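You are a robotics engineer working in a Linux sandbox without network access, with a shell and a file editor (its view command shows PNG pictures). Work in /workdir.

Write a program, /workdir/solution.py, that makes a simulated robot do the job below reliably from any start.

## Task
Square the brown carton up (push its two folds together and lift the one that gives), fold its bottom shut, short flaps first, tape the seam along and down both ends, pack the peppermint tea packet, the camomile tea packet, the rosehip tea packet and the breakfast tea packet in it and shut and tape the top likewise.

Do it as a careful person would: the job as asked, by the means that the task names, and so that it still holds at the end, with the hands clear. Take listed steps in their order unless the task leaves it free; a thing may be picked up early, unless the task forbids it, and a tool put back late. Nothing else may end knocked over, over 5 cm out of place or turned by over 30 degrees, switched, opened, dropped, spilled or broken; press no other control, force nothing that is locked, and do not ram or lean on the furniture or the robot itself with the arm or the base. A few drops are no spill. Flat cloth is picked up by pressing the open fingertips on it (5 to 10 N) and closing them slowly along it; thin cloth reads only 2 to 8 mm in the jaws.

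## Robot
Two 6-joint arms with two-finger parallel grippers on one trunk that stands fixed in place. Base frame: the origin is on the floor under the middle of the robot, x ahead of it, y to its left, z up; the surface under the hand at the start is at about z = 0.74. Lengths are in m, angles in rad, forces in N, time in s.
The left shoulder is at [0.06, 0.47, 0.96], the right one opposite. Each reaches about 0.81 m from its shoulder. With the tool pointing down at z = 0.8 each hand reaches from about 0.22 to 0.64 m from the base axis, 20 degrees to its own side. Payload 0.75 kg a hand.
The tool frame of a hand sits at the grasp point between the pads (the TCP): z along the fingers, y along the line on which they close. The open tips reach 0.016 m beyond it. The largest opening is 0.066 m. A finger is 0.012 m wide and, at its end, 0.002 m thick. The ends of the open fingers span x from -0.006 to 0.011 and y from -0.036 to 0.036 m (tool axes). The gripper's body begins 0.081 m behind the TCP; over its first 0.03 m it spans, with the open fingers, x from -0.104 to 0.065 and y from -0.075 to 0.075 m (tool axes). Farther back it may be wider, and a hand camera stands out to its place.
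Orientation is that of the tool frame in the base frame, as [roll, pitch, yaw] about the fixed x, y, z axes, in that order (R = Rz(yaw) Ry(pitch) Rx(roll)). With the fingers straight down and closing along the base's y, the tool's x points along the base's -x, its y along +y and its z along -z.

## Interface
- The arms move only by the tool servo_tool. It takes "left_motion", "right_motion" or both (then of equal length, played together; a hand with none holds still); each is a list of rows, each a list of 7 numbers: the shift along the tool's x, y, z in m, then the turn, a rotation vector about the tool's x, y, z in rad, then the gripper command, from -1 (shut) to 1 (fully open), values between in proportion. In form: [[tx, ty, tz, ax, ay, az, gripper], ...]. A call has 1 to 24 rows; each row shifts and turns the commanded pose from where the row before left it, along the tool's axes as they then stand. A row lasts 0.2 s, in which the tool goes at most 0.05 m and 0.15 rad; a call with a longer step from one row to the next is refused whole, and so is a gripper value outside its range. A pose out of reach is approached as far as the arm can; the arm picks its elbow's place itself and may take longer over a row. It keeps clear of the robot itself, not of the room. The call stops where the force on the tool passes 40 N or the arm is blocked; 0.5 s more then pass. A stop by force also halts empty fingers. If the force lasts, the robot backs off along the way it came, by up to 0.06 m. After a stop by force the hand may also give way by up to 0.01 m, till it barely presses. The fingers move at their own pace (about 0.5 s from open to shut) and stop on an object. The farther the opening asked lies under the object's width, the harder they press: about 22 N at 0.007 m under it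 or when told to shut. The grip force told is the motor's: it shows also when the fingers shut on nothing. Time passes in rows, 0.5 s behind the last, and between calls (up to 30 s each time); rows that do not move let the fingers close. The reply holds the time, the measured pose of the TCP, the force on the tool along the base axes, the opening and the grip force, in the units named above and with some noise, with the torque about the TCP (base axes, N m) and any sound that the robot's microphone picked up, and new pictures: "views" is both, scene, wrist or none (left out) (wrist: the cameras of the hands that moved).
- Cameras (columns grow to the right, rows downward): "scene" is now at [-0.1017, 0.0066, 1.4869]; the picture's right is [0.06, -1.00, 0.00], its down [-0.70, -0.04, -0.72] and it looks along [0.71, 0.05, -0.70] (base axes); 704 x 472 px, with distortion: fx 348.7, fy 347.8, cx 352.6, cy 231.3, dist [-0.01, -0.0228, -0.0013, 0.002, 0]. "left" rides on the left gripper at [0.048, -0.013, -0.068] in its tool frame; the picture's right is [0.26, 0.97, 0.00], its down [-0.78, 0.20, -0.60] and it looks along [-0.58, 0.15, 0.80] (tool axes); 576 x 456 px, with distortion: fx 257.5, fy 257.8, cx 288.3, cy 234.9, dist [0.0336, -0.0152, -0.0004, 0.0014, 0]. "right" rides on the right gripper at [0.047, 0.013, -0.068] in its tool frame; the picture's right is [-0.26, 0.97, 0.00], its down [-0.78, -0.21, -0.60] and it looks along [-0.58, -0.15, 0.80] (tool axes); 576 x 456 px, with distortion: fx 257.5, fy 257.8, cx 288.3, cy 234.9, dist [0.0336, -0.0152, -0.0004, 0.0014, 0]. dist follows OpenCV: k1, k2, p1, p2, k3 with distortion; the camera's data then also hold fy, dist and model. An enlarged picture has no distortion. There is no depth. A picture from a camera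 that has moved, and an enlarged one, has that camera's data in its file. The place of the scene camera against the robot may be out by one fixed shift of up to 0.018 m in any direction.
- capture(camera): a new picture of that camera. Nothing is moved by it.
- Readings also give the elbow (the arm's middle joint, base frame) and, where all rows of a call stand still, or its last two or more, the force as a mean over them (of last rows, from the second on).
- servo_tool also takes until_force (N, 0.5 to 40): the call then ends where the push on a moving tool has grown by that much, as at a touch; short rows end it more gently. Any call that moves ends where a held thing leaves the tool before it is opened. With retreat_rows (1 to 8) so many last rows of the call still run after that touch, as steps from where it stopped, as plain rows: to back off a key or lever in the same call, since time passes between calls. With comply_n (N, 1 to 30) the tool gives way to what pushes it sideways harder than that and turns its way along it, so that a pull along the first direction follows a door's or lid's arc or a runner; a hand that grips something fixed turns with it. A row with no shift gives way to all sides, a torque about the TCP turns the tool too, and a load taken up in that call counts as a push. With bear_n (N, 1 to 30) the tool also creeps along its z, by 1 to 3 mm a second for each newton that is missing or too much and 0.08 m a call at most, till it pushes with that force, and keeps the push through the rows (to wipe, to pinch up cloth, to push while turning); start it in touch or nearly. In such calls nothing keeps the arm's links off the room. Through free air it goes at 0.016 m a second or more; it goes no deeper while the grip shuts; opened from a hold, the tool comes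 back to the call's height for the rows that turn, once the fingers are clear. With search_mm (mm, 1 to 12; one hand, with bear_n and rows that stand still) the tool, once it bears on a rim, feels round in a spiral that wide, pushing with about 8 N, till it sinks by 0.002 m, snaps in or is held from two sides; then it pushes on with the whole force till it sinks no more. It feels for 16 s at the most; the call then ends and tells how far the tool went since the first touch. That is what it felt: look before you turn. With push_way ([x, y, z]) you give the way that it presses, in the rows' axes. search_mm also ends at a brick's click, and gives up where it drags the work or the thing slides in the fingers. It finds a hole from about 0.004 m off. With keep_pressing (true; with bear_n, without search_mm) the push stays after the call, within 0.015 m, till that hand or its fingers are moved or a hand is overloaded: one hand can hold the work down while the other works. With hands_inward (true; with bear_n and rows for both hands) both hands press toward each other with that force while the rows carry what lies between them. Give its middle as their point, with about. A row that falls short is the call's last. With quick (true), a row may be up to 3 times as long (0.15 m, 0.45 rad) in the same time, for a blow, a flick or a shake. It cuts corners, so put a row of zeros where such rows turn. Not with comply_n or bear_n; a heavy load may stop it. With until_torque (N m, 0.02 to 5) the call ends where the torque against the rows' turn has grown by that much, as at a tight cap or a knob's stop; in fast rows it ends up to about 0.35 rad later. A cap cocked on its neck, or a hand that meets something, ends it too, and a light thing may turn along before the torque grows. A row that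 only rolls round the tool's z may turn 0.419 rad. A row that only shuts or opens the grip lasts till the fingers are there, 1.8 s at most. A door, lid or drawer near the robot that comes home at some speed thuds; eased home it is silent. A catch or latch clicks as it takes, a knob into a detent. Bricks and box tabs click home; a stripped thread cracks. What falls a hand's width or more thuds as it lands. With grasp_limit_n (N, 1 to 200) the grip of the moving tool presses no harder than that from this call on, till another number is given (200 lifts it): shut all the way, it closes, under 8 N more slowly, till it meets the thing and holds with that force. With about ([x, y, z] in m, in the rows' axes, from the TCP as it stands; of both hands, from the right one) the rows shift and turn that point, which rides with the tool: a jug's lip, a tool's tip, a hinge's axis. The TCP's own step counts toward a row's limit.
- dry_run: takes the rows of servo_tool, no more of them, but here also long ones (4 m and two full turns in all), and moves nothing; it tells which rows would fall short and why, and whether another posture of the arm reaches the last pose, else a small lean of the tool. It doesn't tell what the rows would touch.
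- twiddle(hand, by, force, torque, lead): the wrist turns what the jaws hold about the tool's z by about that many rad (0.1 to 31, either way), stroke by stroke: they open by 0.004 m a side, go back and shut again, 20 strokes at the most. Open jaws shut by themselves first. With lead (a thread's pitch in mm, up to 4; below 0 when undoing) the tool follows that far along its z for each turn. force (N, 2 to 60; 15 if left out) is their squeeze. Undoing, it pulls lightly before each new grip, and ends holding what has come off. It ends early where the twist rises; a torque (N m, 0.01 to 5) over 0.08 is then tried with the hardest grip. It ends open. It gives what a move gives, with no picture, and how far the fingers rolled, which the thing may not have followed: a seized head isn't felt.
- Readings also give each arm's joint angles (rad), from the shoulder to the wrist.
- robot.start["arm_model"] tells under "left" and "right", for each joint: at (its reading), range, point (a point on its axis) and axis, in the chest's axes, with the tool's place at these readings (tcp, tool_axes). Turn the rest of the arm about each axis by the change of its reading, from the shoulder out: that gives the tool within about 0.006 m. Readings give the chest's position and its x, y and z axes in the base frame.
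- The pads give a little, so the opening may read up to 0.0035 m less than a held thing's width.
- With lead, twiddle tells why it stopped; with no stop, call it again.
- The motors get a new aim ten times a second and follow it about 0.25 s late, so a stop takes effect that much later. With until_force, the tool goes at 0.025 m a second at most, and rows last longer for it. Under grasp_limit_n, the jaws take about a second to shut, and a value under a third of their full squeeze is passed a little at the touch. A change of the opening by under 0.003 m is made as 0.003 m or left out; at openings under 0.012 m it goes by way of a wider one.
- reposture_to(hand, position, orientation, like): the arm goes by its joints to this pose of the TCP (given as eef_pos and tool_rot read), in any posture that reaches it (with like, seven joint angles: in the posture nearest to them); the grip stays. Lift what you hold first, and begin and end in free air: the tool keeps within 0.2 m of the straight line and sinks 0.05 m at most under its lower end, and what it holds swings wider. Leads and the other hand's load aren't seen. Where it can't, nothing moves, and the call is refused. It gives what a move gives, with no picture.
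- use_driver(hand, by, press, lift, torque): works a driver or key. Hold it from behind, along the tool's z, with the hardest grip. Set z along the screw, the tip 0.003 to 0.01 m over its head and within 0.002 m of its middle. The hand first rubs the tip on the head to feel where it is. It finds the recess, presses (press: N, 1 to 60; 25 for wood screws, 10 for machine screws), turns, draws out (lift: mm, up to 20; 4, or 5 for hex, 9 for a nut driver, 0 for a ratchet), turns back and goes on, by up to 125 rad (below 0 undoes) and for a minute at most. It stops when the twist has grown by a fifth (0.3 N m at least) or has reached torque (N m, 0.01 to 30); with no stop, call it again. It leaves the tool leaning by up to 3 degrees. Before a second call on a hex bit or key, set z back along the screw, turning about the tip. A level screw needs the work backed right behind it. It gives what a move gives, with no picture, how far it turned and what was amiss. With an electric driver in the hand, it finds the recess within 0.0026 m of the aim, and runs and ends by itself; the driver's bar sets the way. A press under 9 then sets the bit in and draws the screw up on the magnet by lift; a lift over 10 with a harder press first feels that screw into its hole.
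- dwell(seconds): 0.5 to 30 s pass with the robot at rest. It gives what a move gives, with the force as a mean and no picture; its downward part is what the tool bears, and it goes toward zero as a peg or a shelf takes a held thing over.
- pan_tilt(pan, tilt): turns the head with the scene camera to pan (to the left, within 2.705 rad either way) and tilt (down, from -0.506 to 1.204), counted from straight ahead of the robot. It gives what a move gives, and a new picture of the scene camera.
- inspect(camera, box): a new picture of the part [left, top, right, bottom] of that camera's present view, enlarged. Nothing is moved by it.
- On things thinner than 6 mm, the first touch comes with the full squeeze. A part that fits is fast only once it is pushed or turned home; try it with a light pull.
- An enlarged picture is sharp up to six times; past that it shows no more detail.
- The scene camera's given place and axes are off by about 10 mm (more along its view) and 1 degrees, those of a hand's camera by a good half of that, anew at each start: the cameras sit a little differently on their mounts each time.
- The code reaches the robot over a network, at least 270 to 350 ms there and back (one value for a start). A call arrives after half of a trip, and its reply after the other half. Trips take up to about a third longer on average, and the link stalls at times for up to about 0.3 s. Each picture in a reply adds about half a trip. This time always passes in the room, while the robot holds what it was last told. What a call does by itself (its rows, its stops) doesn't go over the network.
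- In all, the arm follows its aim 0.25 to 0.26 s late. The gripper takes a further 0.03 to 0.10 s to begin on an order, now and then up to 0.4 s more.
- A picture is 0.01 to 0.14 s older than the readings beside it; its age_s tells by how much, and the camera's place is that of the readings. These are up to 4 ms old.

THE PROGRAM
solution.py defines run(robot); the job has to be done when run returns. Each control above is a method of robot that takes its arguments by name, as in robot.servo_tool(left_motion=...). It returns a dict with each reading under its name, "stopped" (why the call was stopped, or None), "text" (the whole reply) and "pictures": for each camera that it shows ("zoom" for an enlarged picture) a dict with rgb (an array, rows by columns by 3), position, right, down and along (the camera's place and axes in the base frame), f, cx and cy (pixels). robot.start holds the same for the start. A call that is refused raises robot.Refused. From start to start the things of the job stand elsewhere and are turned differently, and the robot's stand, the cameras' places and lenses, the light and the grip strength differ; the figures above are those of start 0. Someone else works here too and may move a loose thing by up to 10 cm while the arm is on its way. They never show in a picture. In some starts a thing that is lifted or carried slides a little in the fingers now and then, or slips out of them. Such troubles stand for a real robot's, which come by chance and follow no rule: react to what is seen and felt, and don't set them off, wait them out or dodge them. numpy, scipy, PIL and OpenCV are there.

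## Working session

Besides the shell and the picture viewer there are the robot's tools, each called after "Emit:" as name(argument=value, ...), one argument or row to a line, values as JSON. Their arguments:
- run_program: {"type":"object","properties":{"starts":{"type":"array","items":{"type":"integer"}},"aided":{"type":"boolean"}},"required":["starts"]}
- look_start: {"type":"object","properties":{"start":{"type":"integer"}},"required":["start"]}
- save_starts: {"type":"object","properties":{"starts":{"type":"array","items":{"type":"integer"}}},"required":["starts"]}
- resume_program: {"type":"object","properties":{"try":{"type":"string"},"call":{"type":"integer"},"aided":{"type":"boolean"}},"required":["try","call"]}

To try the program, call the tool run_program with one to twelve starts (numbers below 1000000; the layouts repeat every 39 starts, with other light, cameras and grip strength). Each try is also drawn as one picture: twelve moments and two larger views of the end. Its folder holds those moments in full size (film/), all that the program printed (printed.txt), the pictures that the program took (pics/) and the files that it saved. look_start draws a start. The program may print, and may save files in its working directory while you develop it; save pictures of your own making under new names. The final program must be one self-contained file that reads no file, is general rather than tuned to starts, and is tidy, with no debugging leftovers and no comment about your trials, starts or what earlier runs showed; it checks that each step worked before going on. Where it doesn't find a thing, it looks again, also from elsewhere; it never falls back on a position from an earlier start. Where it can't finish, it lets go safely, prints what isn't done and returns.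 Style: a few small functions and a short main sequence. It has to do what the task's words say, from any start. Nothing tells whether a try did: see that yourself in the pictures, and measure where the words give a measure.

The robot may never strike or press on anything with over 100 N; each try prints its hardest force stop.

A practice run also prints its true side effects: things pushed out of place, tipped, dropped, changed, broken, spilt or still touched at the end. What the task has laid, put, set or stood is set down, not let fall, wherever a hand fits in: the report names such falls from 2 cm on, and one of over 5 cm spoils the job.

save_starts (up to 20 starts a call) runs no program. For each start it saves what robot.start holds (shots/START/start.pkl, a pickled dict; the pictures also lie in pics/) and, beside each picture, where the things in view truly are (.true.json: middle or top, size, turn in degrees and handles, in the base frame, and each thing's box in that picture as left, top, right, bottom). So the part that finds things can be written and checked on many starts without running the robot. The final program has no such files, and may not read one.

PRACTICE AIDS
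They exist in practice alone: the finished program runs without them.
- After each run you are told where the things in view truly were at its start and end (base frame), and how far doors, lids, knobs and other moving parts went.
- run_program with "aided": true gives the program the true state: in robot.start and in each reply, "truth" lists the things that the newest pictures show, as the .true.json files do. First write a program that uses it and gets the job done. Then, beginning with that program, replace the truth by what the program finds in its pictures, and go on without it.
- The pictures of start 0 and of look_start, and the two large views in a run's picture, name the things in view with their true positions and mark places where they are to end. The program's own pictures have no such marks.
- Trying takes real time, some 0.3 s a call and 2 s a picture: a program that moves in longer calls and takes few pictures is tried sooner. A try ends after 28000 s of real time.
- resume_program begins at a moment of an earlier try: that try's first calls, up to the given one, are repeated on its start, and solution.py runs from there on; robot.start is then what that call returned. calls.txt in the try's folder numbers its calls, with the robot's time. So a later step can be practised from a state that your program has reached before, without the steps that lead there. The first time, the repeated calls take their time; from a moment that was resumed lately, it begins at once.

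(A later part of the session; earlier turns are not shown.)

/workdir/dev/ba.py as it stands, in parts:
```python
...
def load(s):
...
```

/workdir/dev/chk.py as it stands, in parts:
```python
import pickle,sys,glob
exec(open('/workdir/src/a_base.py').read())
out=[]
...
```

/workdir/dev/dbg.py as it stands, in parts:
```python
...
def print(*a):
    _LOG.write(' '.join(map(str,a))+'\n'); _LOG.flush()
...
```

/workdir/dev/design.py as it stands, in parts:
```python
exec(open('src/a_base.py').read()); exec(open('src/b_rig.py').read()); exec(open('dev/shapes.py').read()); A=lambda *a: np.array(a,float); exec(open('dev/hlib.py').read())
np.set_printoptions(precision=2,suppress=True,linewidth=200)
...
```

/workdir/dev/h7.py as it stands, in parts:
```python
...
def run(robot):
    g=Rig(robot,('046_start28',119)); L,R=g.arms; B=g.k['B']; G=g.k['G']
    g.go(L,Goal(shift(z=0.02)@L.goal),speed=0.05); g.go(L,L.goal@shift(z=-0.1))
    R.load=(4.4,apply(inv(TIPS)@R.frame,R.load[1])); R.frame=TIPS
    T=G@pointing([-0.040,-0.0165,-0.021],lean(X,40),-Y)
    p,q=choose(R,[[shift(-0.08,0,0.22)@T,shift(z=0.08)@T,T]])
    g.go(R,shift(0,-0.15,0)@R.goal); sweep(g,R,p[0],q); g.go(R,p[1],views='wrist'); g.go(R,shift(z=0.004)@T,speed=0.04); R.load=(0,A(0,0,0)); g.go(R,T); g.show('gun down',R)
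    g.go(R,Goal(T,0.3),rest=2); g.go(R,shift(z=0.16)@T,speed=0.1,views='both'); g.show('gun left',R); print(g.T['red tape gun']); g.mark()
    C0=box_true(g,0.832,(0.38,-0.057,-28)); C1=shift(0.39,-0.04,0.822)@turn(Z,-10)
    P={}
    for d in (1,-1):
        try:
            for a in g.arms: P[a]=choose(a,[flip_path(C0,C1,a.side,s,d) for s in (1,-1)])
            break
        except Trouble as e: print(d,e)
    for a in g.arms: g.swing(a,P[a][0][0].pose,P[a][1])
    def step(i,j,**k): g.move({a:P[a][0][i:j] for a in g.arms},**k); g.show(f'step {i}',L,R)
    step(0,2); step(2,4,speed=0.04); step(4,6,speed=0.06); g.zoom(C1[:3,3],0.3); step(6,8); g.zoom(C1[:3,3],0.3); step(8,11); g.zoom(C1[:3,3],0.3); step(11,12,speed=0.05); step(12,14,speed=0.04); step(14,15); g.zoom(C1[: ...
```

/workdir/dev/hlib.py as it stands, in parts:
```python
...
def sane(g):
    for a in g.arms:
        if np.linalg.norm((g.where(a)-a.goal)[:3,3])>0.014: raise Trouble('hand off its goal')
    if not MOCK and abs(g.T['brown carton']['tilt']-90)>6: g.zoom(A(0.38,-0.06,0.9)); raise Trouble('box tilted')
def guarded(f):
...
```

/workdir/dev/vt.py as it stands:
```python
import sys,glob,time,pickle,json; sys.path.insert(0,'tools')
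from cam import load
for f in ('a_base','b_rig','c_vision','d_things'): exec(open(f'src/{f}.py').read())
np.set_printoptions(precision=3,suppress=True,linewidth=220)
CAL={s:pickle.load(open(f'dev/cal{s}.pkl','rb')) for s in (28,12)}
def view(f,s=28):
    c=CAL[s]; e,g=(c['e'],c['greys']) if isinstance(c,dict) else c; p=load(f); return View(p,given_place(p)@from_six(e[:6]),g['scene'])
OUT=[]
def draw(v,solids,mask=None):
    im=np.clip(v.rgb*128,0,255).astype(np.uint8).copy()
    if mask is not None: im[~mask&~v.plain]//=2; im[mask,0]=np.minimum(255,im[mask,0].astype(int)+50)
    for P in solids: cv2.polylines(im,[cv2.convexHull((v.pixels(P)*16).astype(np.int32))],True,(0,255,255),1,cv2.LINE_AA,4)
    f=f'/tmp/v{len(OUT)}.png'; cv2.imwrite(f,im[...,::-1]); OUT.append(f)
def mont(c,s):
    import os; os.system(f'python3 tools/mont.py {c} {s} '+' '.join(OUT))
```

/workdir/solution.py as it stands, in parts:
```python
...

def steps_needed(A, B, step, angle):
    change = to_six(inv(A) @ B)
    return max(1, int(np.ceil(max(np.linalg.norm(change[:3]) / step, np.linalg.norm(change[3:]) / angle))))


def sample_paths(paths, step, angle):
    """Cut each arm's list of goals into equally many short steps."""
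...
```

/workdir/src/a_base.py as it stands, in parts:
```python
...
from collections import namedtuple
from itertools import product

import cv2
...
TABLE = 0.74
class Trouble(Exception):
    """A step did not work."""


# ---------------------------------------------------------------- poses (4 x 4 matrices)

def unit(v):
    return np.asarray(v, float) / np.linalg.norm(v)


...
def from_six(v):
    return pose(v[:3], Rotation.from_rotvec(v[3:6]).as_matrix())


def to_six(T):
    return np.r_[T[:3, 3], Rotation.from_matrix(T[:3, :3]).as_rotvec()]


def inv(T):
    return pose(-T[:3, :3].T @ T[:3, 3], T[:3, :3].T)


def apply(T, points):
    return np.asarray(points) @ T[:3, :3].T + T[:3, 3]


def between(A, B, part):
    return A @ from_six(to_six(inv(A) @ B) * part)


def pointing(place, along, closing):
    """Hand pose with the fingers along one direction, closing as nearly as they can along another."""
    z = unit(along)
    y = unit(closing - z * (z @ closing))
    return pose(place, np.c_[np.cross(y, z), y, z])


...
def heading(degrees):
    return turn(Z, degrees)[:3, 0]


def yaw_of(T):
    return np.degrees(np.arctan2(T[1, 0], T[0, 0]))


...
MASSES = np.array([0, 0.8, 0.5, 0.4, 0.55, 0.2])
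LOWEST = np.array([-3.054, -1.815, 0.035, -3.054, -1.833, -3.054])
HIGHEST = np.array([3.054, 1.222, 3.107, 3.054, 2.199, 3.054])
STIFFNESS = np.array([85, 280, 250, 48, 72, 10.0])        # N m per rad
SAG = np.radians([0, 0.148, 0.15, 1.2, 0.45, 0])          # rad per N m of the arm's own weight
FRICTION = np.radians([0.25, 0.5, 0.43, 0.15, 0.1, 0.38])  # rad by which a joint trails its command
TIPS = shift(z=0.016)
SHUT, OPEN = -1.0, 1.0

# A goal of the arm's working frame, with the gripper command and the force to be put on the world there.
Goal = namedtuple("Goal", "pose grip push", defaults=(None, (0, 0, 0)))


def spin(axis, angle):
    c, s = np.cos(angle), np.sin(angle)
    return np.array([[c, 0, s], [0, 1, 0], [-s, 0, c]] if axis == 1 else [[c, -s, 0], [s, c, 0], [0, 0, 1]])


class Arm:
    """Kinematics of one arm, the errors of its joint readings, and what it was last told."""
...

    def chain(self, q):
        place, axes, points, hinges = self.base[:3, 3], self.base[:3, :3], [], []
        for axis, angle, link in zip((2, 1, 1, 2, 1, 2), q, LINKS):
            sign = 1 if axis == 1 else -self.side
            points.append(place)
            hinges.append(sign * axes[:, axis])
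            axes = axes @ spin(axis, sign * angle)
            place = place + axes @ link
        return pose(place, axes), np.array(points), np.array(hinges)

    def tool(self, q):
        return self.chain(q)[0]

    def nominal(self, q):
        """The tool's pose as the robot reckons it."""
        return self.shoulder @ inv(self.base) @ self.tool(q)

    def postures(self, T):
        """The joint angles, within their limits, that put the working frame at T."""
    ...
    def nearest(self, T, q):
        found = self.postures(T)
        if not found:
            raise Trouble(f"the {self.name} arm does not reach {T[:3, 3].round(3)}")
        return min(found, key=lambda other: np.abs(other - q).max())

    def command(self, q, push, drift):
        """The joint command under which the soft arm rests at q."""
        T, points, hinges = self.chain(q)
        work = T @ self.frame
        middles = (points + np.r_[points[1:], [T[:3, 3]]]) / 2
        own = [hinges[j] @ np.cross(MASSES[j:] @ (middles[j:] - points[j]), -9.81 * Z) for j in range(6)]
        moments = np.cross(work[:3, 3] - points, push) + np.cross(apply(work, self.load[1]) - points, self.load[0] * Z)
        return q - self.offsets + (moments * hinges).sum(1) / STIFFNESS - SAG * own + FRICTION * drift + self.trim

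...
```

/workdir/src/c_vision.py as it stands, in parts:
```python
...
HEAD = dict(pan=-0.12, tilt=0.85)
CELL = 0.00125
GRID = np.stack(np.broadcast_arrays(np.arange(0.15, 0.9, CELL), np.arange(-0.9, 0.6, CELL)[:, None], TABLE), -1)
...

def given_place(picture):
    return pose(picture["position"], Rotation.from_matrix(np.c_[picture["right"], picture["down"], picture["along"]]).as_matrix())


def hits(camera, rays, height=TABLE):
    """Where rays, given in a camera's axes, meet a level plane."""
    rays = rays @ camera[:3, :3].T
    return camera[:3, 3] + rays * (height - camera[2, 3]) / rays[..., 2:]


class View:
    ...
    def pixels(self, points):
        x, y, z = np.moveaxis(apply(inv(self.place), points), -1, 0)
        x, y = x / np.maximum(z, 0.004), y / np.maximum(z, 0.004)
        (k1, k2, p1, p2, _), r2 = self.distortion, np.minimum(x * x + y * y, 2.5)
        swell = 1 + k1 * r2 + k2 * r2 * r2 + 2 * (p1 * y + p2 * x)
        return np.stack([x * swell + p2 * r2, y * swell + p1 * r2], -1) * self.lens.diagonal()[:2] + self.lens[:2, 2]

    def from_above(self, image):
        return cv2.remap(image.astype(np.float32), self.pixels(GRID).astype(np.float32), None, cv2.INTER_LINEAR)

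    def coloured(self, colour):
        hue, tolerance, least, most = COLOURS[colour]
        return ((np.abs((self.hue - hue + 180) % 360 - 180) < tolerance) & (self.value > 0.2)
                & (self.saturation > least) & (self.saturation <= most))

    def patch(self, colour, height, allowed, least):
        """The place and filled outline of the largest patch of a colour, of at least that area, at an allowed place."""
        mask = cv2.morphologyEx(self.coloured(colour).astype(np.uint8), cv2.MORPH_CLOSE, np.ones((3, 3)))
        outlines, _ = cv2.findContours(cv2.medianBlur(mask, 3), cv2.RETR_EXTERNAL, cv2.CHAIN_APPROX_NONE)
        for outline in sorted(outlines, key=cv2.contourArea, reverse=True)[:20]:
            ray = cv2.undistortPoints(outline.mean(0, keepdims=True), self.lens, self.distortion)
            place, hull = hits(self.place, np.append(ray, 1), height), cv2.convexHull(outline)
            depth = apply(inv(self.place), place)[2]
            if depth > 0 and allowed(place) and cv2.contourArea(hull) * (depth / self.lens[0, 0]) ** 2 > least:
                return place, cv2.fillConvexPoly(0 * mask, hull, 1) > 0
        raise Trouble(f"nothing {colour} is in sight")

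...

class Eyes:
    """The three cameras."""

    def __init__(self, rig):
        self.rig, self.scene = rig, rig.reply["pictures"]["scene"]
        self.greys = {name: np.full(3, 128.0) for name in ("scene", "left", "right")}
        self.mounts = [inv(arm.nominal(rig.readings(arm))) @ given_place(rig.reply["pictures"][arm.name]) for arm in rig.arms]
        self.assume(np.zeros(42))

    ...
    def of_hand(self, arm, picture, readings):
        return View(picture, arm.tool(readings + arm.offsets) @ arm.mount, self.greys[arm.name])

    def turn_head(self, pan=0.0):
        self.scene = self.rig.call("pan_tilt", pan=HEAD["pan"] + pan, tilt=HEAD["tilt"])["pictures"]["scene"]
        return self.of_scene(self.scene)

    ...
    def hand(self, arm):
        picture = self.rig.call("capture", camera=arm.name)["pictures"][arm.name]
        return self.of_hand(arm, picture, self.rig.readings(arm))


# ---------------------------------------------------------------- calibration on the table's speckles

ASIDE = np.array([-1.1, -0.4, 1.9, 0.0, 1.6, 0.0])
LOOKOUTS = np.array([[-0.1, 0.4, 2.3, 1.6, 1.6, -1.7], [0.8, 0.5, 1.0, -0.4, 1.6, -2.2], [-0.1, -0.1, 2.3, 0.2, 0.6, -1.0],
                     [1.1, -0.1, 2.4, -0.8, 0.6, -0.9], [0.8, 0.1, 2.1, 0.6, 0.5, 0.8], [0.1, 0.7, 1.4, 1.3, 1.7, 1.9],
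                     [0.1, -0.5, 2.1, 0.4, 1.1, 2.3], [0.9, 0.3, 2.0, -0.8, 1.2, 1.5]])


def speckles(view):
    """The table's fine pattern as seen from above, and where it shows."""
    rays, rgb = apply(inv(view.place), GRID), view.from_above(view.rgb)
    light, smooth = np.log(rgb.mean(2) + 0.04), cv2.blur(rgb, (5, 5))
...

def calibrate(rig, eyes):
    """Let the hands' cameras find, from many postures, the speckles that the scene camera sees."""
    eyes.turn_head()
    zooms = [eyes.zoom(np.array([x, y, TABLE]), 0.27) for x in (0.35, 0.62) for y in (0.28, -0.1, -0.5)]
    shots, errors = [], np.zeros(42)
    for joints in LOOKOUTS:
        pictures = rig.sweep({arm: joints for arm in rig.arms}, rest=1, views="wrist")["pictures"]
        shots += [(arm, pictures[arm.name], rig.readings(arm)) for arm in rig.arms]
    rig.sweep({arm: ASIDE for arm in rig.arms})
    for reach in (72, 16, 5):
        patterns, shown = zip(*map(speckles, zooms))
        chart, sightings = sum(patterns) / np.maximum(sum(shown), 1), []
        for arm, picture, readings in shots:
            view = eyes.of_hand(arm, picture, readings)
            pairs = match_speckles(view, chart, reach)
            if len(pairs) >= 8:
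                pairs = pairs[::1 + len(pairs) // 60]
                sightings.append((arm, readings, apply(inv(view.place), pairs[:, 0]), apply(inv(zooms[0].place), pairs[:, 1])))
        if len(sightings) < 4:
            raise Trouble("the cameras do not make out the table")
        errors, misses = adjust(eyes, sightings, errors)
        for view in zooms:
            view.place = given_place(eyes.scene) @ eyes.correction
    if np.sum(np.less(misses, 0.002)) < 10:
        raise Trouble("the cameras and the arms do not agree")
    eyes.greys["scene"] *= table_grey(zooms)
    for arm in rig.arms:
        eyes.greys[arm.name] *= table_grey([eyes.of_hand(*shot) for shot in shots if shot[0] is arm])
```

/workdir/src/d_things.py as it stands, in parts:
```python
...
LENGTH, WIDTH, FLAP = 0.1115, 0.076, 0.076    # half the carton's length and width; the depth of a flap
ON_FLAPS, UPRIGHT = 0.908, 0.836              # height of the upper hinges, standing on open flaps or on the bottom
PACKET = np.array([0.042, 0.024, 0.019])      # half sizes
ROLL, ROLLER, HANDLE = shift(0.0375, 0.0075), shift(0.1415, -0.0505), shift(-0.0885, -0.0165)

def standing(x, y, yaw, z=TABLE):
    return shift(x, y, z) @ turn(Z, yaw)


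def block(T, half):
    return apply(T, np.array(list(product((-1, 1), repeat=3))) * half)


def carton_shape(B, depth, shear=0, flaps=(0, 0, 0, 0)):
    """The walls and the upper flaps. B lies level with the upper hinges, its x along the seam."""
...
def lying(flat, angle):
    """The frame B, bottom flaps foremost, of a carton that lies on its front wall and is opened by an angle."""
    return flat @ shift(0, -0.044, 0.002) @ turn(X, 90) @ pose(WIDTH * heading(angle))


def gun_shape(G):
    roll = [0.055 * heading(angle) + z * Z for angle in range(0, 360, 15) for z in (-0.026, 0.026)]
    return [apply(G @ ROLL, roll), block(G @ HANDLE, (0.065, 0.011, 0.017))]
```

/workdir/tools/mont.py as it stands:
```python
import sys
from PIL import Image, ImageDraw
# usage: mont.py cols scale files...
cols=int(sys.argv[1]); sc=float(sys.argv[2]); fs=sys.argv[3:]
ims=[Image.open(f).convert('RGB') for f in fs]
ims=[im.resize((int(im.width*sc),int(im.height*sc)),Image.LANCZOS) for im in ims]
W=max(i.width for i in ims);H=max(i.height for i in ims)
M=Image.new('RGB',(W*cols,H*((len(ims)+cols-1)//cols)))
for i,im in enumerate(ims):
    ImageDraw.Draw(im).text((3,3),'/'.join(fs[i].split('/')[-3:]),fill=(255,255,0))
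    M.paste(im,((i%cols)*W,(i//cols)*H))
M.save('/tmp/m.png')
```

```bash
cd /workdir && rm -rf src_old2 && cp -r src src_old2 && python3 - <<'E'
s=open('src/a_base.py').read()
s=s.replace("from itertools import product\n","from itertools import chain, product\n")
s=s.replace('''# A goal of the arm's working frame, with the gripper command and the force to be put on the world there.
Goal =''','''REST = np.array([-0.3, -0.4, 1.9, 0.0, 1.6, 0.0])

# A goal of an arm's working frame, the gripper command to give on arrival, and the force to put on the world there.
Goal =''')
s=s.replace('''def spin(axis, angle):''','''def opening(width):
    """The gripper command for a width."""
    return min(OPEN, width / 0.033 - 1)


def spin(axis, angle):''')
s=s.replace("def chain(self, q):","def links(self, q):").replace("self.chain(q)","self.links(q)")
a=s.index("    def command(self, q, push, drift):")
s=s[:a]+'''    def command(self):
        """The joint command under which the soft arm rests where it is meant to."""
        T, points, hinges = self.links(self.joints)
        work = T @ self.frame
        middles = (points + np.r_[points[1:], [T[:3, 3]]]) / 2
        own = [hinges[j] @ np.cross(MASSES[j:] @ (middles[j:] - points[j]), -9.81 * Z) for j in range(6)]
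        moments = np.cross(work[:3, 3] - points, self.push) + np.cross(apply(work, self.load[1]) - points, self.load[0] * Z)
        return self.joints - self.offsets + (moments * hinges).sum(1) / STIFFNESS - SAG * own + FRICTION * self.drift + self.trim

    def advance(self, q, push):
        """Take on the next joint angles and push, and return the pose to ask of the robot for them."""
        self.drift = np.clip(self.drift + (q - self.joints) / 0.001, -1, 1)
        self.joints, self.push = q, push
        return self.nominal(self.command())

    @property
    def goal(self):
        return self.tool(self.joints) @ self.frame

    def ease(self, poses, q):
        """How far the joints stay from their limits and from sudden turns on a way; below 0 if it cannot be gone."""
        path = [q]
        try:
            for A, B in zip(poses, poses[1:] + poses[-1:]):
                for part in np.linspace(0, 1, steps_needed(A, B, 0.04, 0.13), endpoint=False):
                    path.append(self.nearest(between(A, B, part), path[-1]))
        except Trouble:
            return -1.0
        return min((path - LOWEST).min(), (HIGHEST - path).min(), 0.6 - np.abs(np.diff(path, axis=0)).max())

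    def choose(self, choices):
        """Of several lists of goals, the first that the arm follows with ease, and the posture to begin it in."""
        best = 0.0, None
        for goals in choices:
            goals = [goal if isinstance(goal, Goal) else Goal(goal) for goal in goals]
            for q in sorted(self.postures(goals[0].pose), key=lambda q: abs(q[3])):
                best = max(best, (self.ease([goal.pose for goal in goals], q), (goals, q)), key=lambda entry: entry[0])
                if best[0] > 0.2:
                    return best[1]
        return best[1]


'''
s=s.replace('''def pointing(place''','''def steps_needed(A, B, step, angle):
    change = to_six(inv(A) @ B)
    return max(1, int(np.ceil(max(np.linalg.norm(change[:3]) / step, np.linalg.norm(change[3:]) / angle))))


def pointing(place''')
open('src/a_base.py','w').write(s)
E
cat > src/b_rig.py <<'E'
class Rig:
    """The robot, moved in true coordinates."""

    def __init__(self, robot):
        self.robot, self.reply, self.rips = robot, robot.start, 0
        self.left, self.right = self.arms = Arm("left", 1), Arm("right", -1)
        self.adopt()

    def call(self, control, **arguments):
        try:
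            reply = getattr(self.robot, control)(**arguments)
        except self.robot.Refused as refusal:
            self.adopt()
            raise Trouble(f"{control} was refused: {refusal}")
        self.rips += len(re.findall(r"\brip\b", reply["text"]))
        if "left_eef_pos" in reply:
            self.reply = reply
        if reply.get("stopped") or "out of reach" in reply["text"]:
            self.adopt()
            raise Trouble(f"a move was stopped: {reply['stopped'] or 'out of reach'}")
        return reply

    def readings(self, arm):
        return np.delete(self.reply[arm.name + "_joint angles"], 2)

    def where(self, arm):
        return arm.tool(self.readings(arm) + arm.offsets) @ arm.frame

    def miss(self, arm):
        return (self.where(arm) - arm.goal)[:3, 3]

    def width(self, arm):
        return self.reply[arm.name + "_width"]

    def adopt(self):
        """Go on from where the arms stand."""
        for arm in self.arms:
            arm.joints, arm.aim = self.readings(arm) + arm.offsets, arm.nominal(self.readings(arm))
            arm.push, arm.trim = np.zeros(3), np.zeros(6)

    def drive(self, states, views="none"):
        """Take the arms through lists of joint angles and pushes, keeping step."""
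        rows = {arm: [] for arm in states}
        for moment in zip(*states.values()):
            aims = {arm: arm.advance(*state) for arm, state in zip(states, moment)}
            count = max(steps_needed(arm.aim, aim, 0.049, 0.147) for arm, aim in aims.items())
            for arm, aim in aims.items():
                stops = [between(arm.aim, aim, i / count) for i in range(count + 1)]
                rows[arm] += [[*to_six(inv(A) @ B).tolist(), float(arm.grip)] for A, B in zip(stops, stops[1:])]
                arm.aim = aim
        for k in range(0, max(map(len, rows.values())), 24):
            self.call("servo_tool", views="none" if rows[arm][k + 24:] else views,
                      **{arm.name + "_motion": rows[arm][k:k + 24] for arm in states})

    def sweep(self, postures, views="none"):
        """Turn all joints evenly to new angles."""
        count = max(max(steps_needed(arm.tool(arm.joints), arm.tool(q), 0.04, 0.12), int(np.abs(q - arm.joints).max() / 0.11))
                    for arm, q in postures.items())
        for arm in postures:
            arm.trim = np.zeros(6)
        self.drive({arm: [(q, np.zeros(3)) for q in (*np.linspace(arm.joints, end, count + 1)[1:], end)]
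                    for arm, end in postures.items()}, views)

    def rest(self, *arms):
        self.sweep({arm: REST for arm in arms or self.arms})

    def reset(self):
        """Rest the arms, and bring the pose that the robot counts its rows from into line with the one counted here."""
        self.rest()
        for arm in self.arms:
            self.call("reposture_to", hand=arm.name, position=arm.aim[:3, 3].tolist(), like=np.insert(arm.command(), 2, 0).tolist(),
                      orientation=Rotation.from_matrix(arm.aim[:3, :3]).as_euler("xyz").tolist())

    def approach(self, plans):
        """Bring each hand to the beginning of the first of its lists of goals that suits the arm, and return their rest."""
        chosen = {arm: arm.choose(choices) for arm, choices in plans.items()}
        require(all(chosen.values()), "the work is out of an arm's reach")
        for arm, (goals, _) in chosen.items():
            arm.grip = arm.grip if goals[0].grip is None else goals[0].grip
        self.sweep({arm: q for arm, (_, q) in chosen.items()})
        return {arm: goals[1:] for arm, (goals, _) in chosen.items()}

    def go(self, arm, *goals, **options):
        self.move({arm: goals}, **options)

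    def move(self, paths, part=slice(None), speed=0.045, tolerance=0.016):
        """Lead the working frames in straight lines through a part of their goals, and see that they get there."""
        moments = list(zip(*([goal if isinstance(goal, Goal) else Goal(goal) for goal in goals[part]] for goals in paths.values())))
        states = {arm: [(arm.joints, arm.push)] for arm in paths}
        for goals in moments:
            extend(states, goals, speed)
            grips = {arm: goal.grip for arm, goal in zip(paths, goals) if goal.grip not in (None, arm.grip)}
            if grips or goals is moments[-1]:
                self.drive({arm: way[1:] for arm, way in states.items()})
                states = {arm: way[-1:] for arm, way in states.items()}
                for arm in paths:
                    require(np.linalg.norm(self.miss(arm)) < tolerance, f"the {arm.name} hand is not where it was sent")
                for arm, grip in grips.items():
                    arm.grip = grip
                if grips:
                    self.drive({arm: states[arm] * 3 for arm in grips})

    def settle(self, *arms):
        """Take out what the arms, in free air, still miss of their goals."""
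        for arm in arms:
            miss = arm.joints - self.readings(arm) - arm.offsets
            back = (miss * arm.drift < 0) & (np.abs(miss) > 0.002)
            arm.trim, arm.drift = arm.trim + miss, np.where(back, -arm.drift, arm.drift)
        self.drive({arm: [(arm.joints, arm.push)] for arm in arms})


def extend(states, goals, speed):
    """Add a straight way to each arm's states: at the given speed where a hand pushes, else faster and with a pause."""
    starts = [Goal(arm.tool(way[-1][0]) @ arm.frame, None, way[-1][1]) for arm, way in states.items()]
    pushing = any(np.any(goal.push) for goal in (*starts, *goals))

    def rows(speed):
        return max(max(steps_needed(start.pose, goal.pose, speed * 0.2, 0.1), int(np.linalg.norm(goal.push - start.push) / 3))
                   for start, goal in zip(starts, goals))

    count = rows(speed) if pushing else max(rows(0.13), min(rows(speed), 4))
    for (arm, way), start, goal in zip(states.items(), starts, goals):
        for part in np.minimum(1, np.arange(1, count + 2 - pushing) / count):
            q = arm.nearest(between(start.pose, goal.pose, part), way[-1][0])
            require(np.abs(q - way[-1][0]).max() < 0.7, f"the {arm.name} wrist would have to flip over")
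            way.append((q, start.push + (goal.push - start.push) * part))


E
python3 - <<'E'
s=open('/workdir/src/a_base.py').read()
s=s.replace('''    """A step did not work."""

''','''    """A step did not work."""


def require(condition, complaint):
    if not condition:
        raise Trouble(complaint)

''')
s=s.replace('''        if not found:
            raise Trouble(f"the {self.name} arm does not reach {T[:3, 3].round(3)}")
''','''        require(found, f"the work is out of the {self.name} arm's reach")
''')
open('/workdir/src/a_base.py','w').write(s)
s=open('/workdir/src/c_vision.py').read()
a=s.index("    def patch(self"); b=s.index("class Eyes:")
s=s[:a]+'''    def rays(self, pixels):
        rays = cv2.undistortPoints(np.array(pixels, float).reshape(-1, 1, 2), self.lens, self.distortion)[:, 0]
        return np.c_[rays, np.ones(len(rays))]

    def share(self, mask, points):
        """The share of the points that fall on a mask."""
        return cv2.remap(mask.astype(np.float32), self.pixels(points)[None].astype(np.float32), None, cv2.INTER_NEAREST).mean()

    def patch(self, colour, height, allowed, least):
        """The place and filled outline of the largest patch of a colour, of at least that area, at an allowed place."""
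        mask = cv2.morphologyEx(self.coloured(colour).astype(np.uint8), cv2.MORPH_CLOSE, np.ones((3, 3)))
        outlines, _ = cv2.findContours(cv2.medianBlur(mask, 3), cv2.RETR_EXTERNAL, cv2.CHAIN_APPROX_NONE)
        for outline in sorted(outlines, key=cv2.contourArea, reverse=True)[:20]:
            filled = cv2.drawContours(0 * mask, [outline], 0, 1, cv2.FILLED)
            place, hull = hits(self.place, self.rays(cv2.findNonZero(filled).mean(0))[0], height), cv2.convexHull(outline)
            depth = apply(inv(self.place), place)[2]
            if depth > 0 and allowed(place) and cv2.contourArea(hull) * (depth / self.lens[0, 0]) ** 2 > least:
                return place, cv2.fillConvexPoly(filled, hull, 1) > 0
        raise Trouble(f"nothing {colour} is in sight")

    def outline(self, solids):
        mask = np.zeros(self.plain.shape, np.uint8)
        for points in solids:
            cv2.fillConvexPoly(mask, cv2.convexHull((self.pixels(points) * 16).astype(np.int32)), 1, shift=4)
        return mask

    def fit(self, mask, shape, guesses, steps, variants=(None,)):
        """The variant and the figures with which a shape covers most of the mask and least of the bare background."""
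        votes = cv2.GaussianBlur(np.where(mask, 1, -0.05 - 0.95 * self.plain).astype(np.float32), (0, 0), 1.5)

        def cost(figures, variant):
            outline = self.outline(shape(variant, *figures))
            return -cv2.mean(votes, outline)[0] * cv2.countNonZero(outline)

        def improved(figures, variant, size):
            simplex = figures + size * np.vstack([np.zeros(len(steps)), np.diag(steps)])
            return minimize(cost, figures, (variant,), "Nelder-Mead", options=dict(initial_simplex=simplex, maxfev=25 * len(steps))).x, variant

        for size in (1, -0.5, 0.2):
            starts = sorted(product(guesses, variants), key=lambda start: cost(*start))[:3]
            figures, variant = min((improved(*start, size) for start in starts), key=lambda result: cost(*result))
            guesses = [figures]
        return variant, figures

    def sight(self, mask, shape, *search):
        """Fit a shape, and see that it agrees with the picture and lies within it."""
        variant, figures = self.fit(mask, shape, *search)
        solids = shape(variant, *figures)
        inside, middle = self.outline(solids) > 0, np.vstack(solids).min(0) / 2 + np.vstack(solids).max(0) / 2
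        require(inside.any() and inside.sum() == inside[1:-1, 1:-1].sum() and mask[inside].mean() > 0.45
                and (self.plain & ~mask)[inside].mean() < 0.13, "a thing does not show in its shape")
        marks = np.argwhere(cv2.erode((mask & inside & ~self.plain).astype(np.uint8), np.ones((3, 3))))[:, ::-1]
        require(len(marks), "a thing does not show in its colour")
        marks = apply(self.place, self.rays(marks[::1 + len(marks) // 2000]) * apply(inv(self.place), middle)[2])
        return Sighting(variant, figures, middle, marks)


'''+s[b:]
s=s.replace('''def given_place(''','''# A thing as found: the variant and figures of its shape, its middle, and points at which its colour showed.
Sighting = namedtuple("Sighting", "variant figures middle marks")


def given_place(''').replace('1)}\n\n\n# A thing','1)}\n\n# A thing')
s=s.replace('''        return self.of_hand(arm, picture, self.rig.readings(arm))
''','''        return self.of_hand(arm, picture, self.rig.readings(arm))

    def wide_views(self):
        """Views of the whole table: by the head from three directions, then by each resting hand."""
        yield self.turn_head()
        views = [self.turn_head(pan) for pan in (0.45, -0.45, 0)]
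        yield from views[:2]
        for arm in self.rig.arms:
            if np.allclose(arm.joints, REST):
                self.rig.sweep({arm: OVERLOOK})
                view = self.hand(arm)
                self.rig.rest(arm)
                yield view
''')
s=s.replace("CELL = 0.00125","OVERLOOK = np.array([0.7, -0.2, 1.2, 0.0, 1.2, 0.0])\nCELL = 0.00125")
s=s.replace('''    eyes.turn_head()
    zooms =''','''    rig.reset()
    eyes.turn_head()
    zooms =''')
s=s.replace('''        pictures = rig.sweep({arm: joints for arm in rig.arms}, rest=1, views="wrist")["pictures"]
        shots += [(arm, pictures[arm.name], rig.readings(arm)) for arm in rig.arms]
    rig.sweep({arm: ASIDE for arm in rig.arms})
''','''        rig.sweep({arm: joints + arm.offsets for arm in rig.arms}, views="wrist")
        shots += [(arm, rig.reply["pictures"][arm.name], rig.readings(arm)) for arm in rig.arms]
''')
s=s.replace("ASIDE = np.array([-1.1, -0.4, 1.9, 0.0, 1.6, 0.0])\n","")
s=s.replace('''        if len(sightings) < 4:
            raise Trouble("the cameras do not make out the table")
''','''        require(len(sightings) >= 4, "the cameras do not make out the table")
''').replace('''    if np.sum(np.less(misses, 0.002)) < 10:
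        raise Trouble("the cameras and the arms do not agree")
''','''    require(np.sum(np.less(misses, 0.003)) >= 10, "the cameras and the arms do not agree")
    rig.rest()
''')
s=s.replace("def calibrate(rig, eyes):","def calibrate(rig, eyes):")
open('/workdir/src/c_vision.py','w').write(s.rstrip('\n')+'\n\n\n')
E
cat >> src/d_things.py <<'E'


def gap(points, T, half):
    """The distance from a block to the nearest of the points."""
    return np.linalg.norm(np.maximum(np.abs(apply(inv(T), points)) - half, 0), axis=1).min()


class Bench(Eyes):
    """Finds the things on the table, and keeps the places where they are worked on."""

    def __init__(self, rig):
        super().__init__(rig)
        self.seen, self.packed = {}, []
        self.table = self.flat_place = self.station = self.packing_place = self.gun_place = self.limits = None

    def find_table(self):
        view = self.turn_head()
        grey = view.from_above(view.plain & (np.abs(np.log(view.value + 0.01)) < 0.36)) * (GRID[..., 0] < 0.62)
        grey = cv2.morphologyEx((grey > 0.5).astype(np.uint8), cv2.MORPH_OPEN, np.ones((15, 15)))
        outlines, _ = cv2.findContours(grey, cv2.RETR_EXTERNAL, cv2.CHAIN_APPROX_SIMPLE)
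        require(outlines, "the table does not show")
        self.table = (cv2.convexHull(max(outlines, key=cv2.contourArea)) * CELL + GRID[0, 0, :2]).astype(np.float32)

    def on_table(self, place):
        """How far a place lies within the table's edges."""
        return cv2.pointPolygonTest(self.table, (min(float(place[0]), 0.56), float(place[1])), True)

    def seek(self, name, sight, half):
        """Find a thing in a close view of its last place or, failing that, of where a wide view shows it."""
        def attempt(view):
            try:
                return sight(view)
            except Trouble:
                return None

        for view in chain([None], self.wide_views()):
            rough = attempt(view) if view else self.seen.get(name)
            found = rough and (attempt(self.zoom(rough.middle, half)) or (view and rough))
            if found:
                self.seen[name] = found
                return found.variant, found.figures
        raise Trouble(f"the {name} is nowhere to be seen")

    def confirm(self, name):
        """See that a thing has not been moved since it was found."""
        _, _, middle, marks = self.seen[name]
        view = self.zoom(middle, 0.04 + np.ptp(marks, axis=0).max())
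        require(view.share(view.plain, marks) < 0.04, f"the {name} has been moved")

    def lying_carton(self):
        """The pose of the carton's front wall on the table, and the angle by which the carton is opened."""
        def shape(angle, x, y, yaw):
            return carton_shape(lying(standing(x, y, yaw), angle), ON_FLAPS - TABLE, 90 - angle)

        def sight(view):
            place, _ = view.patch("card", TABLE + 0.03, lambda place: self.on_table(place) > -0.02, 0.02)
            guesses = [(*(place - back * heading(yaw))[:2], yaw) for yaw in range(-170, 10, 12) for back in (0, WIDTH)]
            found = view.sight(view.coloured("card"), shape, guesses, (0.015, 0.015, 6), (2, 14, 26, 38, 50, 62, 72, 83))
            flat = standing(*found.figures)
            dark = view.value < 0.8 * cv2.medianBlur(np.clip(view.value * 128, 0, 255).astype(np.uint8), 21) / 128
            slots = [view.share(dark, apply(flat, list(product(u + np.arange(-6, 7) * 0.001, np.linspace(-0.1, 0.1, 40), [0.009]))))
                     for u in (2 * WIDTH - LENGTH, LENGTH)]
            if found.variant == 2 and slots[1] > slots[0]:
                return found._replace(figures=(*apply(flat, 2 * WIDTH * X)[:2], found.figures[2] + 180))
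            return found

        angle, figures = self.seek("carton", sight, 0.3)
        return standing(*figures), angle

    def carton(self, height):
        """The frame B of the standing carton, and the angles of its upper flaps as far as its outline tells."""
        def shape(flaps, x, y, yaw, shear):
            return carton_shape(standing(x, y, yaw, height), height - TABLE, shear * (height == ON_FLAPS and not flaps[1]), flaps)

        def sight(view):
            place, _ = view.patch("card", height - 0.04, lambda place: self.on_table(place) > -0.02, 0.02)
            guesses = [(*place[:2], yaw, 0) for yaw in range(-105, 75, 15)]
            return view.sight(view.coloured("card") | view.coloured("tape"), shape, guesses, (0.015, 0.015, 8, 4), FLAP_STATES)

        flaps, (x, y, yaw, _) = self.seek("carton", sight, 0.32)
        return standing(x, y, yaw, height), flaps

    def packet(self, name):
        """The pose and the half sizes of a packet, on whichever side it lies."""
        def shape(half, x, y, yaw):
            return [block(standing(x, y, yaw, TABLE + half[2] + 0.0045), half - 0.0045 * Z)]

        def sight(view):
            place, mask = view.patch(PACKETS[name], TABLE + 0.03, lambda place: place[1] > -0.24 and self.on_table(place) > -0.02, 0.001)
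            return view.sight(mask, shape, [(*place[:2], yaw) for yaw in range(0, 180, 15)], (0.006, 0.006, 10), PACKET_SIDES)

        half, figures = self.seek(name, sight, 0.12)
        return standing(*figures, TABLE + half[2]), half

    def gun(self):
        def shape(_, x, y, yaw):
            return gun_shape(standing(x, y, yaw, GUN_LEVEL))

        def sight(view):
            place, _ = view.patch("red", TABLE + 0.05, lambda place: place[1] < -0.24 and self.on_table(place) > -0.05, 0.001)
            guesses = [(*(standing(*place[:2], yaw) @ inv(part))[:2, 3], yaw) for yaw in range(-180, 180, 12) for part in (ROLL, HANDLE)]
            return view.sight(view.coloured("red") | view.coloured("tape") | view.coloured("card"), shape, guesses, (0.008, 0.008, 6))

        return standing(*self.seek("tape gun", sight, 0.24)[1], GUN_LEVEL)


E
python3 - <<'E'
s=open('/workdir/src/d_things.py').read()
s=s.replace('''PACKET = np.array([0.042, 0.024, 0.019])      # half sizes
''','''FLAP_STATES = (0, 0, 0, 0), (40, 0, 40, 0), (88, 20, 88, 0), (88, 45, 88, 0), (88, 45, 88, 45), (90, 90, 90, 90)
PACKETS = {"peppermint tea": "green", "camomile tea": "yellow", "rosehip tea": "red", "breakfast tea": "blue"}
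PACKET_SIDES = np.array([[0.042, 0.024, 0.019], [0.042, 0.019, 0.024], [0.024, 0.019, 0.042]])   # half sizes
GUN_LEVEL = TABLE + 0.029
''')
open('/workdir/src/d_things.py','w').write(s)
E
cat > dev/layouts.py <<'E'
# run the finders on the start pictures (camera corrected from the truth) and keep the layouts for the mock
exec(open('dev/vt.py').read())
class R0(Rig):
    def call(s,c,**k): return dict(pictures=dict(scene=s.reply['pictures']['scene']))
class B0(Bench):
    def zoom(s,p,h): return s.turn_head()
    def wide_views(s): yield s.turn_head()
LAY={}
for n in (map(int,sys.argv[1:]) if sys.argv[1:] else range(39)):
    class Rb: start=pickle.load(open(f'shots/{n}/start.pkl','rb'))
    g=R0(Rb); b=B0(g); T={t['name']:t for t in json.load(open(f'shots/{n}/pics/000_scene.true.json'))['things']}
    th=[t for k,t in T.items() if 'packet' in k and 'box' in t]; v=b.turn_head(); P0=v.place
    def res(e):
        v.place=P0@from_six(e); r=[]
        for t in th: p=v.pixels(block(standing(*t['centre'][:2],t['yaw'],t['centre'][2]),np.array(t['size'])/2)); r+=[*((p.min(0)+p.max(0))/2-(np.array(t['box'][:2])+t['box'][2:])/2)]
        return np.r_[r,e/np.repeat([.012,.02],3)*.4]
    b.correction=from_six(least_squares(res,np.zeros(6)).x); v=b.turn_head()
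    c=np.mean([t['centre'] for t in th],0); k=np.linalg.norm(GRID[...,:2]-c[:2]+[0,.1],axis=2)<.2; px=v.from_above(v.rgb)[k]; px=px[(px.min(1)>.7*px.max(1))&(px.mean(1)>.55)]; b.greys['scene']=128*np.median(px,0)
    b.find_table(); out=[n]; L=dict(table=b.table,T=T); S=[np.c_[b.table[:,0],np.full(len(b.table),TABLE)]]
    def cmp(name,P,mod):
        t=T.get(name); return f"{name[:3]}:"+(f"{(P[0,3]-t['centre'][0])*1000:.0f},{(P[1,3]-t['centre'][1])*1000:.0f},{(yaw_of(P)-t['yaw']+mod/2)%mod-mod/2:.0f}" if t else f"[{P[0,3]:.2f},{P[1,3]:.2f},{yaw_of(P):.0f}]")
    try: F,a=b.lying_carton(); L['carton']=F; out+=[cmp('brown carton',F,360),a]; S+=carton_shape(lying(F,a),.168,90-a)
    except Trouble as e: out+=['CARTON?']
    try: G=b.gun(); L['gun']=G; out+=[cmp('red tape gun',G,360)]; S+=gun_shape(G)
    except Trouble as e: out+=['GUN?']
    for k in PACKETS:
        try: P,h=b.packet(k); out+=[cmp(k+' packet',P,180)+('' if h[2]<.02 else ' SIDE')]; S+=[block(P,h)]
        except Trouble as e: out+=[k+'?']
    lf=T.get('leaflet'); out+=['edge',round(next(x for x in np.arange(.15,.6,.005) if b.on_table((x,-.1))>0),3),lf and (lf['centre'][:2],lf['yaw'])]
    print(*out,flush=True); LAY[n]=L; draw(b.turn_head(),S)
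if not sys.argv[1:]: pickle.dump(LAY,open('dev/layouts.pkl','wb'))
else: mont(3,.7)
E
time python3 dev/layouts.py
```

```text
Traceback (most recent call last):
  File "/workdir/dev/layouts.py", line 29, in <module>
    lf=T.get('leaflet'); out+=['edge',round(next(x for x in np.arange(.15,.6,.005) if b.on_table((x,-.1))>0),3),lf and (lf['centre'][:2],lf['yaw'])]
                                            ~~~~^^^^^^^^^^^^^^^^^^^^^^^^^^^^^^^^^^^^^^^^^^^^^^^^^^^^^^^^^^^^
StopIteration

real	0m2.423s
user	0m2.300s
sys	0m0.172s
```

```bash
cd /workdir && sed -i 's/round(next(x for x in np.arange(.15,.6,.005) if b.on_table((x,-.1))>0),3)/round(next((x for x in np.arange(.15,.6,.005) if b.on_table((x,-.1))>0),0),3)/' dev/layouts.py && time python3 dev/layouts.py 0 5 12 22 23 34
```

```text
0 CARTON? GUN? pep:-1,2,3 cam:0,2,-1 ros:0,-0,-1 bre:0,1,-0 edge 0 None
5 bro:7,-0,0 2 red:2,2,-0 pep:2,0,-2 cam:2,1,0 ros:-1,1,-0 bre:2,1,-2 edge 0.23 None
12 CARTON? GUN? pep:2,2,0 cam:2,3,-3 ros:4,4,-1 bre:0,-1,-1 edge 0 None
22 bro:[0.26,-0.10,-90] 2 red:[0.33,-0.60,13] pep:-7,1,-1 cam:-5,0,2 ros:1,-1,1 bre:1,2,0 edge 0.215 ([0.655, -0.117], -88.0)
23 bro:4,-4,1 2 red:11,-3,1 pep:4,1,-2 cam:0,1,1 ros:2,1,2 bre:1,3,1 edge 0.225 None
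34 bro:[0.32,-0.04,-83] 2 red:[0.55,-0.45,2] pep:0,3,2 cam:1,3,-1 ros:1,2,1 bre:-3,1,-2 edge 0.225 None
real	0m18.673s
user	0m18.525s
sys	0m0.424s
```

View /tmp/m.png

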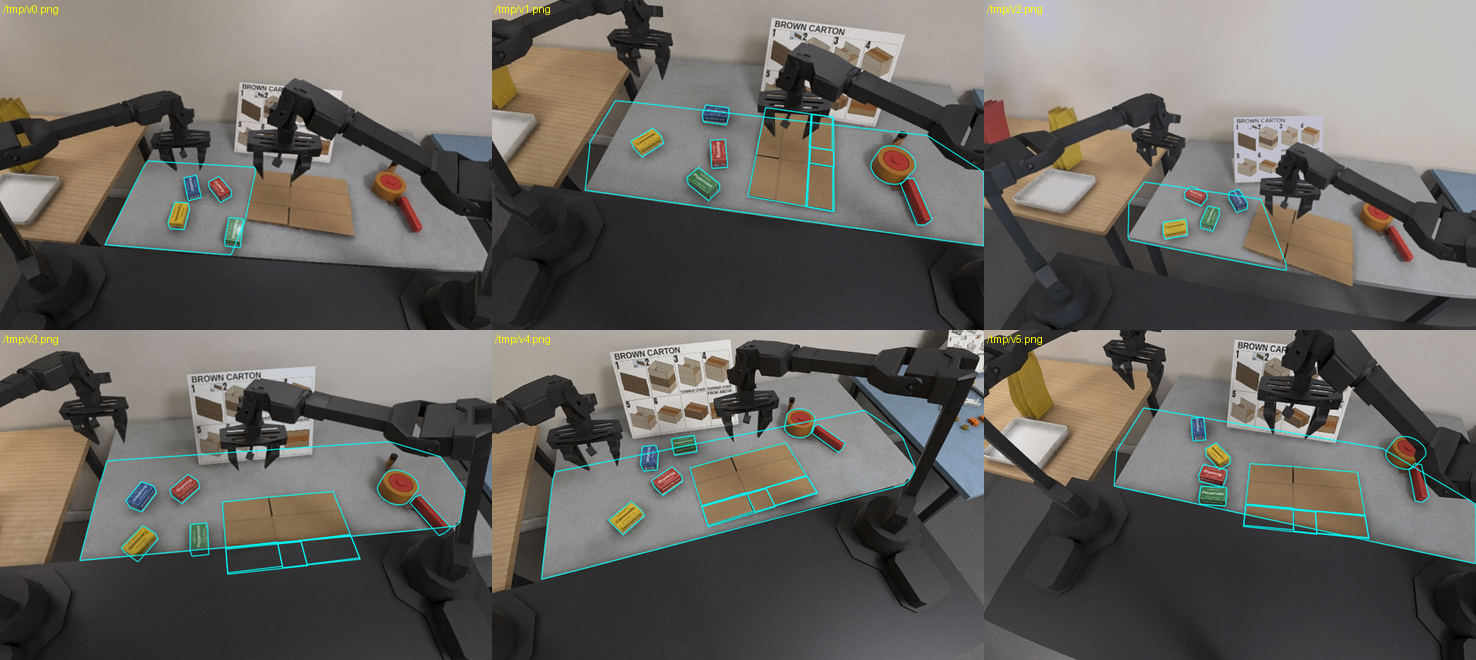

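```bash
cd /workdir && cat > dev/cal_off.py <<'E'
exec(open('dev/vt.py').read())
class Off(Rig):
    def __init__(s,d):
        s.left,s.right=s.arms=Arm('left',1),Arm('right',-1); s.reply=pickle.load(open(f'shots/{int(d.split("start")[1])}/start.pkl','rb'))
        s.F={k:sorted(glob.glob(f'{d}/pics/*_{k}.png'))[k!='zoom':] for k in('scene','zoom','left','right')}; s.adopt()
    def call(s,c,**k): n='zoom' if c=='inspect' else 'scene'; return dict(pictures={n:load(s.F[n].pop(0))})
    def reset(s): pass
    def sweep(s,P,views=None,**k):
        if not views: return
        s.reply['pictures']=pics={a.name:load(s.F[a.name].pop(0)) for a in s.arms}
        for a in s.arms: s.reply[a.name+'_joint angles']=np.insert(a.nearest(given_place(pics[a.name])@inv(a.mount)@TIPS,P[a]),2,0)
_adjust=adjust; LAST={}
def adjust(eyes,s,e):
    t=time.time(); e,m=_adjust(eyes,s,e); LAST.update(s=s,e=e,eyes=eyes); return e,m
def cal(d):
    g=Off(d); eyes=Bench(g)
    try: calibrate(g,eyes)
    except Trouble as e: print(e)
    return g,eyes
E
cat > /tmp/t2.py <<'E'
exec(open('dev/cal_off.py').read())
for n in (28,12):
    g,b=cal(f'runs/048_start{n}'); v=b.turn_head(); P=np.vstack([hits(v.place,s[3]) for s in LAST['s']])
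    draw(v,[P]+[np.array([p,p+.002,p+[.002,0,0]]) for p in P])
mont(2,1)
E
python3 /tmp/t2.py
```

```text
Traceback (most recent call last):
  File "/tmp/t2.py", line 3, in <module>
    g,b=cal(f'runs/048_start{n}'); v=b.turn_head(); P=np.vstack([hits(v.place,s[3]) for s in LAST['s']])
                                     ~~~~~~~~~~~^^
  File "<string>", line 130, in turn_head
  File "<string>", line 6, in call
IndexError: pop from empty list
```

View /tmp/m.png

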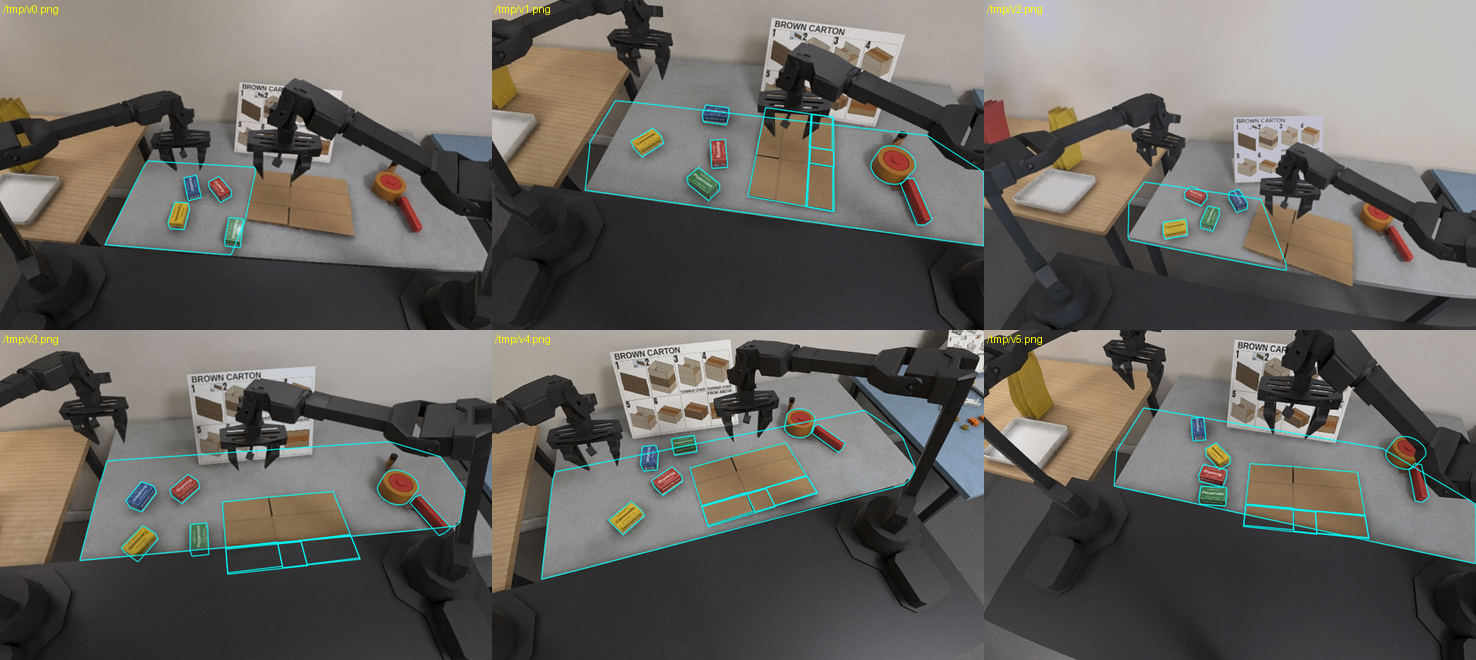

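```bash
cd /workdir && sed -i 's/v=b.turn_head();/v=b.of_scene(b.scene);/' /tmp/t2.py && rm /tmp/m.png && python3 /tmp/t2.py
```

```text
(no output)
```

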